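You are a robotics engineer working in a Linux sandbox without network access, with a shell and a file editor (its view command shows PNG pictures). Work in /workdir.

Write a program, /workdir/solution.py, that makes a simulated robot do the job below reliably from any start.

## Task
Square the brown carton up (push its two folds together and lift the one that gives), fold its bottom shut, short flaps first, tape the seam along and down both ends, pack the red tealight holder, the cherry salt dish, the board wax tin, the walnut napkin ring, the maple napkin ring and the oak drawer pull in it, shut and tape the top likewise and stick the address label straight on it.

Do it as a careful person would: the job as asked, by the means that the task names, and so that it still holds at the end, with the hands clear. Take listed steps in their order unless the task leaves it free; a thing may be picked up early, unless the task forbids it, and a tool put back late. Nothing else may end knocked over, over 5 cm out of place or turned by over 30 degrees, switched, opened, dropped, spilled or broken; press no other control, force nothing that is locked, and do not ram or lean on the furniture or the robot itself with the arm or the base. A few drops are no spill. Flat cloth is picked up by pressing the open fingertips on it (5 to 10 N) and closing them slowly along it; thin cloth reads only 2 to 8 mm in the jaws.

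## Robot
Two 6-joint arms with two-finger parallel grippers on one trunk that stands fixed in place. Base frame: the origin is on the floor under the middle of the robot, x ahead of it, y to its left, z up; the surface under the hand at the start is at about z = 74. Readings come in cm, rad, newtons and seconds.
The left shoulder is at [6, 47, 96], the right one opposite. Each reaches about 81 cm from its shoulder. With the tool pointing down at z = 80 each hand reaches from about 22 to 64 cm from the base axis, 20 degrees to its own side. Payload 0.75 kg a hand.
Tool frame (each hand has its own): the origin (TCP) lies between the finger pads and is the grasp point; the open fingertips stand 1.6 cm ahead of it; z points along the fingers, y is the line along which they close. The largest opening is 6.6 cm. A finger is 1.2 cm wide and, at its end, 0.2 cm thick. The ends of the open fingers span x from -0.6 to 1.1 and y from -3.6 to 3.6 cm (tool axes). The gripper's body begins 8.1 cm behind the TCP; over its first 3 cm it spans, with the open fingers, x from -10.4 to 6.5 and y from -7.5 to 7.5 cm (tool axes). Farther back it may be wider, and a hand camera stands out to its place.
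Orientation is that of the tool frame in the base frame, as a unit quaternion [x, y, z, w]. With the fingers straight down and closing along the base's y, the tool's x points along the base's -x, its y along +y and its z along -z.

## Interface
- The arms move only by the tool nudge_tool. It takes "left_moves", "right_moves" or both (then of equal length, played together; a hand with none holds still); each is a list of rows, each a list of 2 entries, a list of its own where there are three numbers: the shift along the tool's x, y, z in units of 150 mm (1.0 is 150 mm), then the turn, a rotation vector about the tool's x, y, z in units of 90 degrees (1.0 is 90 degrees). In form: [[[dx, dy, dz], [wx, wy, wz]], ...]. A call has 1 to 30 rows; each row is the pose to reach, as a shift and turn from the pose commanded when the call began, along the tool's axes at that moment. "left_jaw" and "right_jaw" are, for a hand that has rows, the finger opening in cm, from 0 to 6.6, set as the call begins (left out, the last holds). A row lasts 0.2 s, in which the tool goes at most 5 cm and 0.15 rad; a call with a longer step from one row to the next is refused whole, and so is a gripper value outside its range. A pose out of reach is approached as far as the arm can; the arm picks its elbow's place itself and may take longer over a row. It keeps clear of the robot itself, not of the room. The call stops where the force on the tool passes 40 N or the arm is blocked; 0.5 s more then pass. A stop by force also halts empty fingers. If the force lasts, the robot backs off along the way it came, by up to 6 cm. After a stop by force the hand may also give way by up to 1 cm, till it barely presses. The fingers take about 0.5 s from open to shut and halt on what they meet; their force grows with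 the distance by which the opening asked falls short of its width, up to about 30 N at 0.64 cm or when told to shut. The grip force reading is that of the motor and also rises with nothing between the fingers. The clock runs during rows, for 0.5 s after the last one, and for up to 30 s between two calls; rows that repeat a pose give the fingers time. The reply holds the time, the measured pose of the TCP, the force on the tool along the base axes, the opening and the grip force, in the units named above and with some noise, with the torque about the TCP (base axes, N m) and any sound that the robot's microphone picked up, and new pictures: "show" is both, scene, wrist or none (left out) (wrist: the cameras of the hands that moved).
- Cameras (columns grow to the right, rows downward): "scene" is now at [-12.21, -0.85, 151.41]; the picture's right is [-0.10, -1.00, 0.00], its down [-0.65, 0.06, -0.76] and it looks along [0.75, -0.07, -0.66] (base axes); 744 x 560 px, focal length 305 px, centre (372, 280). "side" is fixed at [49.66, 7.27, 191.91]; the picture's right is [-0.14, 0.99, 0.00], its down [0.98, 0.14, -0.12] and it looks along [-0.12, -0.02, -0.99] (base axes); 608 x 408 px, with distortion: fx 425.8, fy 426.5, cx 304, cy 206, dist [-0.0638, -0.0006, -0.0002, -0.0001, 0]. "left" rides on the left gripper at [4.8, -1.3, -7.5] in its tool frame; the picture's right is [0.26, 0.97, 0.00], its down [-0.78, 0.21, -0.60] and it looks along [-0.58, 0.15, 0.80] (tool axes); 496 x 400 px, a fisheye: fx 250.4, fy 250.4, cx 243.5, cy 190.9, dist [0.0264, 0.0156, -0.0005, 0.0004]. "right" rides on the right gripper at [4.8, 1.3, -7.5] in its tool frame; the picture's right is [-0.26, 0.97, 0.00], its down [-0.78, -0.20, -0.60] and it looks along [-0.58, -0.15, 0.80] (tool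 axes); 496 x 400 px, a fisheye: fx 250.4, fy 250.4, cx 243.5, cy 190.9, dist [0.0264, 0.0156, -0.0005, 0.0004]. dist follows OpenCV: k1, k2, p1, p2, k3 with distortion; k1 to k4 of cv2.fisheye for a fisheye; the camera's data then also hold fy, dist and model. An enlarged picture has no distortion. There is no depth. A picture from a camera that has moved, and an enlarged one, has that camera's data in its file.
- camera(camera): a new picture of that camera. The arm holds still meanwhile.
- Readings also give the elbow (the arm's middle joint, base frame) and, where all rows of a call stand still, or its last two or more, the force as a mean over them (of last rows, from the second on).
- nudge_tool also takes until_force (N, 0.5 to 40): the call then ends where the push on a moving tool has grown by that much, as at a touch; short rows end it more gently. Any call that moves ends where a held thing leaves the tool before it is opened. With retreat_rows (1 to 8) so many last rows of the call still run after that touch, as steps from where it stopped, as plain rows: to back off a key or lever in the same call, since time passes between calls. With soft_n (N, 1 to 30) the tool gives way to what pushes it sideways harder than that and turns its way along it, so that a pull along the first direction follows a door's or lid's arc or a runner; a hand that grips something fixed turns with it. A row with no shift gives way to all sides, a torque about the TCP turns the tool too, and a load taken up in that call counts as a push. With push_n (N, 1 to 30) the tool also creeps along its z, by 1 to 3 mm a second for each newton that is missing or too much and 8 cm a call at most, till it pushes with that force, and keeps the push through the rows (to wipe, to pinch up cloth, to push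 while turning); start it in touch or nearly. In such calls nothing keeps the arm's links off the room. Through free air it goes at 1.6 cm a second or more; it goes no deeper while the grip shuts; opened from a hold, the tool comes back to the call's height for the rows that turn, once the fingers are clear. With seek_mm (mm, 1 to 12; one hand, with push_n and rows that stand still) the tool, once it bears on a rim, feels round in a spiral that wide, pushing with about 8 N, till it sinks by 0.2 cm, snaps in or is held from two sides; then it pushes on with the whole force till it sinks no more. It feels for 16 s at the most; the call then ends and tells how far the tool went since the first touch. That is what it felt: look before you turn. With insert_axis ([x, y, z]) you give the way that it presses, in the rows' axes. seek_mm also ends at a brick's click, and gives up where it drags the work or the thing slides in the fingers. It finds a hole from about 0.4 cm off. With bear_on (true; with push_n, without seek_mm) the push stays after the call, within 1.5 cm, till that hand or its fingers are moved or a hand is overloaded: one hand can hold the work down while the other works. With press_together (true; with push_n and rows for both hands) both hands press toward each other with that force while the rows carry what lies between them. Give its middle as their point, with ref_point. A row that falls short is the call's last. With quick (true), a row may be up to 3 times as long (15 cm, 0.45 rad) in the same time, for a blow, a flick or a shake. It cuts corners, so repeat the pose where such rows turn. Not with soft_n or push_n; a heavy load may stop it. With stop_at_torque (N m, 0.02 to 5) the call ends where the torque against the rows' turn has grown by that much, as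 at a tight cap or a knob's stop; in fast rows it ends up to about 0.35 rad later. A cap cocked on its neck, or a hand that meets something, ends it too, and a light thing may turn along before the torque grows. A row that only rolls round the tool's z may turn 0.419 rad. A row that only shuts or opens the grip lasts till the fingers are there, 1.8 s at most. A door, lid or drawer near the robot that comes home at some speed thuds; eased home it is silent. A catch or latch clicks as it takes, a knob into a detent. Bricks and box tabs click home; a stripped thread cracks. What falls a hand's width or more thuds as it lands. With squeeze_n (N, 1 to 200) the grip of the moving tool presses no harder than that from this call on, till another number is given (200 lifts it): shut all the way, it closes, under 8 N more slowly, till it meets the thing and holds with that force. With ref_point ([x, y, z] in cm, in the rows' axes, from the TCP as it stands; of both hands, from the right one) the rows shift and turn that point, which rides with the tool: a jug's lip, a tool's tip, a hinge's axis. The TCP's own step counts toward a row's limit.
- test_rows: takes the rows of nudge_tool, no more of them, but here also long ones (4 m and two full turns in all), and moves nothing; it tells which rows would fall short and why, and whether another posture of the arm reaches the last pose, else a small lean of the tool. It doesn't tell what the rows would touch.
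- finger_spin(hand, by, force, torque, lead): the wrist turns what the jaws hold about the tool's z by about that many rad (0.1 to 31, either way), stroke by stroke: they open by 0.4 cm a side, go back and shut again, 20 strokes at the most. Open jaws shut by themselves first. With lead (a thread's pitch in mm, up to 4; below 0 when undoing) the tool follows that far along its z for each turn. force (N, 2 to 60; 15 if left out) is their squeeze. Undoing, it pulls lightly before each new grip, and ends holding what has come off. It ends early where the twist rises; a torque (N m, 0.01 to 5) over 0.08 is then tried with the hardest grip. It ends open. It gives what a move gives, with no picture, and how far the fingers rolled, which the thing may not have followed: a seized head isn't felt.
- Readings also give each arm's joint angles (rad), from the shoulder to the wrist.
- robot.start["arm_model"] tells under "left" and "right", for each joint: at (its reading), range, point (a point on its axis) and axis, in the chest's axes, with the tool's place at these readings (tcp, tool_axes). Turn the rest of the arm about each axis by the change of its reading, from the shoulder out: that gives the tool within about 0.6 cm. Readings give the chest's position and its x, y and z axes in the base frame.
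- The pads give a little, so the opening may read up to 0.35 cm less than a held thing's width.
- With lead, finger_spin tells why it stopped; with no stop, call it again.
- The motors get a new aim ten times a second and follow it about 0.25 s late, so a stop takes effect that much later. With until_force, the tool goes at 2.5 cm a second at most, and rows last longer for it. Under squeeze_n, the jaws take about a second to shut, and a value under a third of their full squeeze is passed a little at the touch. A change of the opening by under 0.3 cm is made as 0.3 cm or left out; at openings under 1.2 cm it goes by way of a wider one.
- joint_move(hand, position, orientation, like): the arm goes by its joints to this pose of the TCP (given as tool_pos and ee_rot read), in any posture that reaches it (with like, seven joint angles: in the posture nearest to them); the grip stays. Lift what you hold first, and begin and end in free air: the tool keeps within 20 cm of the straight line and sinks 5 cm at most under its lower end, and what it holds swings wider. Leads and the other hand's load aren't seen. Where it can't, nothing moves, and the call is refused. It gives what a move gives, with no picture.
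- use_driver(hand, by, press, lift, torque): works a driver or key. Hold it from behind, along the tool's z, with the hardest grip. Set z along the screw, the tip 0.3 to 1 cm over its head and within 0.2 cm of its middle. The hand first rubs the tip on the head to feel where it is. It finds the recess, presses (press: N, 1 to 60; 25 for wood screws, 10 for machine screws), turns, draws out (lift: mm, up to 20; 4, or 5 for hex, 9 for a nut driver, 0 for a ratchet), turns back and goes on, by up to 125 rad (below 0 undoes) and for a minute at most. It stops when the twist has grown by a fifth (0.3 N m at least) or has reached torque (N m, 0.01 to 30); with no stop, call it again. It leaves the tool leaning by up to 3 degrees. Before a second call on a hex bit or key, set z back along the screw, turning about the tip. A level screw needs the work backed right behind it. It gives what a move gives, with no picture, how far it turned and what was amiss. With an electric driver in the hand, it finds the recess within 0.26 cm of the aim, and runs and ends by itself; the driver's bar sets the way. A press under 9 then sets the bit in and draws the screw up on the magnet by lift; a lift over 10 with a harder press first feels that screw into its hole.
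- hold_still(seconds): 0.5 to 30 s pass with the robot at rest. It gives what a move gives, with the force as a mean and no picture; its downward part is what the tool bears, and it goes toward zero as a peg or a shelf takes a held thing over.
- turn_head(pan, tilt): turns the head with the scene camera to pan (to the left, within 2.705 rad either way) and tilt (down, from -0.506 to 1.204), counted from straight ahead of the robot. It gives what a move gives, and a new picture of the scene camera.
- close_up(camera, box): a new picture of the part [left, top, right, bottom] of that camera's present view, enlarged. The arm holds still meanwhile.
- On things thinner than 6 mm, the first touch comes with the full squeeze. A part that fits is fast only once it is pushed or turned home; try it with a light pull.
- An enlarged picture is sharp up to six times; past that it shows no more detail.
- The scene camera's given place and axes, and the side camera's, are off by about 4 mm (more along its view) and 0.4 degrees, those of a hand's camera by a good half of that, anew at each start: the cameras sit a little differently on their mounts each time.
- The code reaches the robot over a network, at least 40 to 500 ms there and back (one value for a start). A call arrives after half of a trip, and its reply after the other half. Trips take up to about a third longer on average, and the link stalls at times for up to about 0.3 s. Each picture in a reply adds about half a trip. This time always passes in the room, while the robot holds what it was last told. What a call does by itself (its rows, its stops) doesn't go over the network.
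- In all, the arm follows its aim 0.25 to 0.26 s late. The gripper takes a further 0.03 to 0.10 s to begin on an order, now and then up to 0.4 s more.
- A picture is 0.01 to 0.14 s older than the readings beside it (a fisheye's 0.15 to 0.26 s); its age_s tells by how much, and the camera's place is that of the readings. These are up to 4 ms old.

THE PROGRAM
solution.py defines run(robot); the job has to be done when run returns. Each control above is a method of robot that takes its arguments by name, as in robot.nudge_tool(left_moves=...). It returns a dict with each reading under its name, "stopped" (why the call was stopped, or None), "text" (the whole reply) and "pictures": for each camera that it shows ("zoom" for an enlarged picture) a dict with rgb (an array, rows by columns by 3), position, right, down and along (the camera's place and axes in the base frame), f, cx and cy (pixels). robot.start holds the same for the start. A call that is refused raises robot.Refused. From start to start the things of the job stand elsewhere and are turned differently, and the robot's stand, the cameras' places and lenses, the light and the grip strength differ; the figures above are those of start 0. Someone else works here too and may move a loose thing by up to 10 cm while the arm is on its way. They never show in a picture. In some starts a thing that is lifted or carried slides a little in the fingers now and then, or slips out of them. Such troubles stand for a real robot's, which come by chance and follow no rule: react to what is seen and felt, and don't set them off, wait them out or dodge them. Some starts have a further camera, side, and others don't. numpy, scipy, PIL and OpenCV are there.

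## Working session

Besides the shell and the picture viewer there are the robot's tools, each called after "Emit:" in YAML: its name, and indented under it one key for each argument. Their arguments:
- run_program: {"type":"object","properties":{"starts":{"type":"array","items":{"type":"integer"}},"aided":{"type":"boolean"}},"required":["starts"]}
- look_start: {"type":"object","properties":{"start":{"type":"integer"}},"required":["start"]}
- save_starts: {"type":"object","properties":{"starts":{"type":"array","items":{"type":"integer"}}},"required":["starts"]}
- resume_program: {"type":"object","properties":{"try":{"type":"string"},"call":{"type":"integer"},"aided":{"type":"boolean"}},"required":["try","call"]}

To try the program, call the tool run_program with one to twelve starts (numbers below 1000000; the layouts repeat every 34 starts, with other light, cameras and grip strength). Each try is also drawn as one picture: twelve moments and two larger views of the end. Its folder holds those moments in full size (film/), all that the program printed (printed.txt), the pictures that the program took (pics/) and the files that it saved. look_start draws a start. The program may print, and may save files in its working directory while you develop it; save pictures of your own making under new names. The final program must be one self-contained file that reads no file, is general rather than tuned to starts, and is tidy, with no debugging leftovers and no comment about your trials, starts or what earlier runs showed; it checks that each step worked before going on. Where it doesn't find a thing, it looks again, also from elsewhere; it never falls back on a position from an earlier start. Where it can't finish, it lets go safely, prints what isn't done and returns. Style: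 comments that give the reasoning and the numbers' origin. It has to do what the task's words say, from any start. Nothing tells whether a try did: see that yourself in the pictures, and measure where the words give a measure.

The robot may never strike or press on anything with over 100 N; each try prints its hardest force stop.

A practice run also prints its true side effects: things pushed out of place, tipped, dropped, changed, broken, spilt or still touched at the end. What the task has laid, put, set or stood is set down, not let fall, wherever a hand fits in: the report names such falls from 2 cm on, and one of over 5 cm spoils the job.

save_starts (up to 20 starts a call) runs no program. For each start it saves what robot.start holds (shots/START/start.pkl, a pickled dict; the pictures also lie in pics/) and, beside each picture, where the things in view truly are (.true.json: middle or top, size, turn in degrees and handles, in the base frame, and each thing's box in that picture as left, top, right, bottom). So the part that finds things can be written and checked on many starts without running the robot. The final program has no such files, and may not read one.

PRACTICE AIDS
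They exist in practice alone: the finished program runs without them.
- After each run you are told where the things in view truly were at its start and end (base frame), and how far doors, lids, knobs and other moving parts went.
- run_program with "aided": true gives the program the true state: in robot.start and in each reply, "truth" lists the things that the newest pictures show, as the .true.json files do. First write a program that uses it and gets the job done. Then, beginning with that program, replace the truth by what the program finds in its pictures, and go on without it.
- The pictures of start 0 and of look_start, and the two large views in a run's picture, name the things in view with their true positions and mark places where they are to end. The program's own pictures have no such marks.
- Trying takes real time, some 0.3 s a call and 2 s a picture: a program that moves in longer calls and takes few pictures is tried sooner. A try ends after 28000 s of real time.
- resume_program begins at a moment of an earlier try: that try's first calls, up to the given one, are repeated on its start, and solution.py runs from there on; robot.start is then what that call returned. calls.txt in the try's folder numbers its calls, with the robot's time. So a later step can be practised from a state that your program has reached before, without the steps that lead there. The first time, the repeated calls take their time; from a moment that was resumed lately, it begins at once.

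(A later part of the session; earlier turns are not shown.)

View /tmp/m.png

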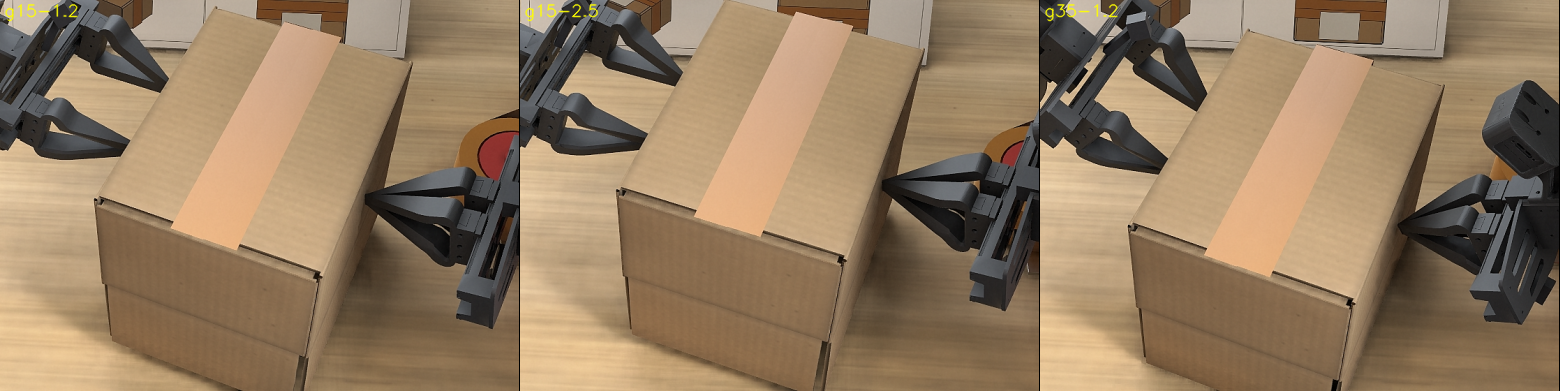

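```bash
cd /workdir; ls dev runs | head -120
```

```text
dev:
L
base.py
e1.py
e10.py
e11.py
e12.py
e13.py
e14.py
e15.py
e16.py
e17.py
e18.py
e2.py
e3.py
e4.py
e5.py
e6.py
e7.py
e8.py
e9.py
fitcal.py
fitcal2.py
fitfr.py
layouts.py
lib2.py
lib3.py
mk.sh
mock.py
util.py

runs:
003_start0
004_start0
005_start0
006_start0
007_start0
008_start1
009_start1
010_start0
011_start0
012_start27
013_start27
014_start27
015_start27
016_start27
017_start27
018_start27
019_start27
020_start27
021_start27
022_start27
023_start27
024_start27
025_start27
026_start27
027_start27
028_start27
029_start27
030_start27
031_start27
032_start27
033_start27
034_start27
035_start27
036_start27
037_start27
038_start27
039_start27
040_start27
041_start27
042_start27
043_start27
043_start3
043_start8
044_start27
044_start3
045_start27
046_start27
047_start110
047_start27
047_start3
048_start27
049_start27
050_start27
051_start27
052_start27
053_start27
054_start27
055_start27
056_start27
```

```bash
cd /workdir/dev; cat base.py
```

```text
import numpy as np, json, time, pickle, re
import cv2
from scipy.spatial.transform import Rotation as Rot
from PIL import Image
np.set_printoptions(precision=2, suppress=True, linewidth=200)
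rad=np.radians; deg=np.degrees
X,Y,Z=np.eye(3)
def unit(v):
    v=np.asarray(v,float); return v/np.linalg.norm(v)
def rot(axis,ang): return Rot.from_rotvec(unit(axis)*ang).as_matrix()
def rotvec(R): return Rot.from_matrix(R).as_rotvec()
def frame(z,y):
    z=unit(z); y=unit(np.asarray(y,float)-z*np.dot(y,z)); return np.column_stack([np.cross(y,z),y,z])
def frame_zx(z,x):
    z=unit(z); x=unit(np.asarray(x,float)-z*np.dot(x,z)); return np.column_stack([x,np.cross(z,x),z])
def V(*a): return np.array(a,float)
DOWN=frame(-Z,Y)
SIDE={'left':1.0,'right':-1.0}
LO=V(-3.054,-1.815,0.035,-3.054,-1.8326,-3.054); HI=V(3.054,1.2217,3.107,3.054,2.199,3.054)
UP,FORE,HAND,BEND=30.59,30.0,20.0,0.1974
def fk0(hand,q):
    s=SIDE[hand]
    R1=rot(Z,-s*q[0]); sh=V(6,47*s,96)
    el=sh+R1@rot(Y,q[1]+BEND)@Z*UP
    R3=R1@rot(Y,q[1]+q[2]); wr=el+R3@Z*FORE
    R=R3@rot(Z,-s*q[3])@rot(Y,q[4])@rot(Z,-s*q[5])
    return wr+R@Z*HAND,R,el,wr
def ik0(hand,p,R):
    s=SIDE[hand]; w=p-R[:,2]*HAND-V(6,47*s,96)
    d=np.linalg.norm(w); c=(d*d-UP*UP-FORE*FORE)/(2*UP*FORE)
    if abs(c)>1: return []
    e=np.arccos(c); a=np.arctan2(np.hypot(w[0],w[1]),w[2])-np.arctan2(FORE*np.sin(e),UP+FORE*np.cos(e))
    q1=-s*np.arctan2(w[1],w[0]); q2=a-BEND; q3=e+BEND
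    M=(rot(Z,-s*q1)@rot(Y,q2+q3)).T@R
    out=[]
    for sg in (1,-1):
        q5=sg*np.arccos(np.clip(M[2,2],-1,1))
        q4=np.arctan2(sg*M[1,2],sg*M[0,2]); q6=np.arctan2(sg*M[2,1],-sg*M[2,0])
        q=V(q1,q2,q3,-s*q4,q5,-s*q6)
        out.append(q)
    return out
CAL={h:[np.zeros(6),np.zeros(3)] for h in SIDE}
def cal27():
    CAL['left']=[rad([-1.28,.09,-.48,3.84,.05,0]),V(-.17,.27,-.03)]; CAL['right']=[rad([-.38,-.12,-.15,1.76,3.77,0]),V(1.26,-.28,-.16)]
def fk(hand,q):
    p,R,el,wr=fk0(hand,q+CAL[hand][0]); c=CAL[hand][1]; return p+c,R,el+c,wr+c
def ik(hand,p,R):
    qs=[(q-CAL[hand][0]+np.pi)%(2*np.pi)-np.pi for q in ik0(hand,p-CAL[hand][1],R)]
    return [q for q in qs if np.all(q>=LO) and np.all(q<=HI)]
SOFT=rad([0.8,0.14,0.14,1.0,0.4,4.0]); RUB=rad([0.1,0.23,0.2,0.18,0.22,0.17]); BIAS=rad([0,0.2,-0.14,0,0,-0.1])
def torques(h,q,loads):
    s=SIDE[h]; p,R,el,wr=fk0(h,q); sh=V(6,47*s,96); R1=rot(Z,-s*q[0]); R3=R1@rot(Y,q[1]+q[2])
    ax=[(-s*Z,sh),(R1@Y,sh),(R1@Y,el),(-s*R3@Z,wr),(R3@rot(Z,-s*q[3])@Y,wr),(-s*R[:,2],wr)]
    fs=[(-9.81*m*Z,c,j) for m,c,j in [(0.8,sh+0.7*(el-sh),1),(0.75,(el+wr)/2,2),(0.12,wr+3*R[:,2],4),(0.75,wr+R@V(-1,0,10),5)]]+[(F,p+R@c,5) for F,c in loads]
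    return np.array([sum(np.cross(c-o,F)@a for F,c,j in fs if j>=i)/100 for i,(a,o) in enumerate(ax)])
def lag(h,q,way,loads=()):
    t=torques(h,q,loads)*SOFT
    return t+BIAS-way*(RUB+0.55*np.abs(t))
def q6(q7): return np.delete(np.asarray(q7,float),2)
def q7(q): return [float(v) for v in np.insert(q,2,0.0)]

def log(*a):
    with open('log.txt','a') as f: print(*a,file=f)
class Bot:
    def __init__(s,robot):
        s.rb=robot; s.r=robot.start; s.cmd={}; s.nom={}; s.qd={}; s.way={h:np.zeros(6) for h in SIDE}; s.load={h:[] for h in SIDE}; s.n=0; s.lenient=False; s.quiet=False; s.heard=[]; s.truth={}; s.seen={}
        for h in SIDE: s.sync(h)
        s.take(s.r,False)
    def take(s,r,count=True):
        if count: s.n+=1
        if 'left_tool_pos' in r: s.r=r
        if r.get('truth'): s.truth={t['name']:t for t in r['truth']}; s.seen.update(s.truth)
        return r
    def read(s,h): return np.array(s.r[h+'_tool_pos'],float),Rot.from_quat(s.r[h+'_ee_rot']).as_matrix()
    def pose(s,h):
        q=s.q(h); p,R=fk(h,q)[:2]; return p+s.read(h)[0]-fk0(h,q)[0],R
    def sync(s,h): s.cmd[h]=s.pose(h); s.nom[h]=s.read(h); s.qd[h]=s.q(h)
    def force(s,h): return np.array(s.r[h+'_force'],float)
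    def q(s,h): return q6(s.r[h+'_joint angles'])
    def jmove(s,h,p,R,like=None):
        qs=ik(h,p,R)
        if not qs: log('  UNREACHABLE jmove',h,p); raise SystemExit
        like=s.q(h) if like is None else like
        q=min(qs,key=lambda a:np.abs(a-like).sum()); s.way[h]=np.clip((q-s.q(h))/rad(2),-1,1)*0.7; s.qd[h]=q
        q=q-lag(h,q,s.way[h],s.load[h]); p0,R0=fk0(h,q)[:2]
        r=s.take(s.rb.joint_move(hand=h,position=[float(v) for v in p0],orientation=[float(v) for v in Rot.from_matrix(R0).as_quat()],like=q7(q)))
        s.cmd[h]=(np.array(p,float),R); s.nom[h]=(p0,R0)
        if r['stopped']: log('  jmove stopped',r['stopped']); s.sync(h)
        return r
    def move(s,left=None,right=None,step=4.0,turn=0.12,hold=0,press={},**kw):
        ways={h:([w] if isinstance(w,tuple) else list(w)) for h,w in (('left',left),('right',right)) if w is not None}
        n=max(len(w) for w in ways.values())
        rows={h:[] for h in ways}; last={h:s.cmd[h] for h in ways}
        for i in range(n):
            tg={h:w[min(i,len(w)-1)] for h,w in ways.items()}
            tg={h:(np.asarray(t[0],float),last[h][1] if t[1] is None else t[1]) for h,t in tg.items()}
            k=1
            for h in ways:
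                k=max(k,int(np.ceil(np.linalg.norm(tg[h][0]-last[h][0])/step-1e-6)),int(np.ceil(np.linalg.norm(rotvec(last[h][1].T@tg[h][1]))/turn-1e-6)))
            for h in ways:
                p0,R0=last[h]; p1,R1=tg[h]; w=rotvec(R0.T@R1)
                rows[h]+=[(p0+(p1-p0)*j/k,R0@Rot.from_rotvec(w*j/k).as_matrix()) for j in range(1,k+1)]
                last[h]=tg[h]
        nom={h:[] for h in ways}
        for h in ways:
            q=s.qd[h]; w=s.way[h]
            for i,(p,R) in enumerate(rows[h]):
                qs=ik(h,p,R)
                if not qs: log(f'  UNREACHABLE {h} row {i} of {len(rows[h])}',p); raise SystemExit
                q2=min(qs,key=lambda a:np.abs(a-q).sum())
                if np.abs(q2-q).max()>0.9: log(f'  JUMP {h} row {i} of {len(rows[h])}',q,q2); raise SystemExit
                w=np.clip(w+(q2-q)/rad(0.08),-1,1); q=q2
                nom[h].append(fk0(h,q-lag(h,q,w,s.load[h]+press.get(h,[])))[:2])
            s.qd[h]=q; s.way[h]=w
        rows0,nom0=rows,nom; rows={h:[] for h in ways}; nom={h:[] for h in ways}
        for i in range(len(next(iter(rows0.values())))):
            prev={h:nom0[h][i-1] if i else s.nom[h] for h in ways}
            k=max(int(np.ceil(max(np.linalg.norm(nom0[h][i][0]-prev[h][0])/4.9,np.linalg.norm(rotvec(prev[h][1].T@nom0[h][i][1]))/0.148,1e-6))) for h in ways)
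            for h in ways:
                (p0,R0),(p1,R1)=prev[h],nom0[h][i]
                for j in range(1,k+1): rows[h].append(rows0[h][i]); nom[h].append((p0+(p1-p0)*j/k,R0@Rot.from_rotvec(rotvec(R0.T@R1)*j/k).as_matrix()))
        for h in ways: rows[h]+=[rows[h][-1]]*hold; nom[h]+=[nom[h][-1]]*hold
        N=len(next(iter(rows.values())))
        for a in range(0,N,30):
            args=dict(kw)
            for h in ways:
                p0,R0=s.nom[h]
                if 'axis' in args: args['insert_axis']=(s.cmd[h][1].T@args.pop('axis')).tolist()
                args[h+'_moves']=[[(R0.T@(p-p0)/15).tolist(),(rotvec(R0.T@R)/(np.pi/2)).tolist()] for p,R in nom[h][a:a+30]]
            r=s.take(s.rb.nudge_tool(**args))
            for h in ways:
                s.cmd[h]=rows[h][a:a+30][-1]; s.nom[h]=nom[h][a:a+30][-1]
                if r['stopped']: s.sync(h)
            ex=[l for l in r['text'].split('\n') if not re.match(r'(time|left_|right_|chest|head|truth)',l) and 'joints allow' not in l and 'stops so far' not in l and l.strip()]
            if r['stopped']: ex=[l for l in ex if r['stopped'][:20] not in l]
            s.heard+=[w.strip() for l in ex if l.startswith('heard') for w in l[6:].split(',')]
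            if s.quiet: ex=[l for l in ex if not l.startswith('heard')]
            if ex: log('  text:',' / '.join(ex)[:300])
            if r['stopped']:
                log('  stopped:',r['stopped'].replace('stopped in ','').replace('the force on the tool ','').replace('changed by as much as was asked','TOUCH').split(';')[0][:150])
                if 'until_force' not in kw and not s.lenient: s.st('STOP'); raise SystemExit
                break
        return r
    def rel(s,h,d,**kw):
        return s.move(**{h:(s.cmd[h][0]+np.asarray(d,float),None)},**kw)
    def jaw(s,h,w,n=3,**kw):
        return s.move(**{h:s.cmd[h],h+'_jaw':w},hold=n-1,**kw)
    def shot(s,name,cam='scene',box=None):
        r=s.take(s.rb.camera(camera=cam) if box is None else s.rb.close_up(camera=cam,box=[int(b) for b in box]))
        pic=r['pictures'][cam if box is None else 'zoom']
        if box is None and cam=='scene': s.sc=pic
        if name: Image.fromarray(pic['rgb']).save(f'{name}.png')
        return pic
    def st(s,tag='',hands='lr',tr=None):
        with open('rec.pkl','ab') as fh: pickle.dump(dict(n=s.n,tag=tag,state={k:v for k,v in s.__dict__.items() if k not in('rb','r','sc')},cmd=dict(s.cmd),truth=dict(s.seen),r={k:v for k,v in s.r.items() if k not in('pictures','text','truth','arm_model')}),fh)
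        o=f'[{s.n}] {tag}'; f=lambda v,n=1:','.join(f'{x:.{n}f}' for x in v)
        for h in SIDE:
            if h[0] in hands:
                p,R=s.pose(h); o+=f' | {h[0]} p={f(p)} e={f(p-s.cmd[h][0])} F={f(s.force(h),0)} w={s.r[h+"_gripper_width"]}'
        log(o+(' | '+s.trs(tr) if tr else ''))
    def restore(s,run,n):
        import glob
        with open(glob.glob(f'/workdir/runs/{run:03d}_*')[0]+'/rec.pkl','rb') as f:
            while True:
                r=pickle.load(f)
                if r['n']>=n: break
        assert r['n']==n; s.__dict__.update(r['state']); s.take(s.r,False)
    def tr(s): log('    T:',s.trs('all'))
    def trs(s,keys):
        o=[]
        for n,t in s.truth.items():
            if n=='brown carton': o.insert(0,f'C {t["centre"]} yaw {t["yaw"]:.0f} tilt {t["tilt"]}')
            elif 'now' in t: o.append(''.join(w[0] for w in n[13:].replace(" flap","").replace("bottom","B").replace("top","T").split())+f'={t["now"]:.0f}')
        return ' '.join(sorted(x for x in o if keys=='all' or x[0]=='C' or x[:2] in keys.split()))
def project(pic,P):
    d=np.asarray(P,float)-pic['position']
    x,y,z=d@pic['right'],d@pic['down'],d@pic['along']
    m=pic.get('model')
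    if m=='fisheye':
        r=np.hypot(x,y)+1e-12; t=np.arctan2(r,z); k=pic['dist']; t2=t*t
        td=t*(1+t2*(k[0]+t2*(k[1]+t2*(k[2]+t2*k[3])))); u,v=x*td/r,y*td/r
    else:
        u,v=x/z,y/z
        if m=='radial':
            k1,k2,p1,p2,k3=pic['dist']; r2=u*u+v*v; g=1+r2*(k1+r2*(k2+r2*k3))
            u,v=u*g+2*p1*u*v+p2*(r2+2*u*u),v*g+p1*(r2+2*v*v)+2*p2*u*v
    return np.stack([pic['cx']+pic['f']*u,pic['cy']+pic.get('fy',pic['f'])*v],-1)
def ray(pic,uv):
    uv=np.asarray(uv,float); u=(uv[...,0]-pic['cx'])/pic['f']; v=(uv[...,1]-pic['cy'])/pic.get('fy',pic['f'])
    m=pic.get('model'); w=np.ones_like(u)
    if m=='fisheye':
        td=np.hypot(u,v)+1e-12; t=td.copy(); k=pic['dist']
        for _ in range(8):
            t2=t*t; t=td/(1+t2*(k[0]+t2*(k[1]+t2*(k[2]+t2*k[3]))))
        u,v,w=u*np.sin(t)/td,v*np.sin(t)/td,np.cos(t)
    elif m=='radial':
        k1,k2=pic['dist'][:2]; a,b=u,v
        for _ in range(8):
            r2=a*a+b*b; g=1+r2*(k1+r2*k2); a,b=u/g,v/g
        u,v=a,b
    d=u[...,None]*pic['right']+v[...,None]*pic['down']+w[...,None]*pic['along']
    return d/np.linalg.norm(d,axis=-1,keepdims=True)
def at_height(pic,uv,z):
    d=ray(pic,uv); return pic['position']+d*((z-pic['position'][2])/d[...,2])[...,None]
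def boxat(pic,P,half):
    c=project(pic,P); k=pic['f']*half/np.dot(np.asarray(P)-pic['position'],pic['along']); H,W=pic['rgb'].shape[:2]
    return [max(0,c[0]-k),max(0,c[1]-k*H/W),min(W,c[0]+k),min(H,c[1]+k*H/W)]

def tip(p,R,y=0.0,x=0.0): return (np.asarray(p,float)-R@V(x,y,1.6),R)
CAM_AT={'left':V(4.8,-1.3,-7.5),'right':V(4.8,1.3,-7.5)}
def settle(b,h,p,R=None,n=3,tol=0.08,axes=V(1,1,1)):
    for i in range(n):
        e=(p-b.pose(h)[0])*axes
        if np.abs(e).max()<tol: break
        b.move(**{h:(b.cmd[h][0]+e,R)},hold=1)
def flat(b):
    c=b.seen['brown carton']; a=rad(c['yaw']); u=V(np.cos(a),np.sin(a),0); v=np.cross(Z,u)
    c0=V(*c['centre']); c0[2]=74; A=c0-11*u
    return A,A+22*u,A+38*u,u,v
```

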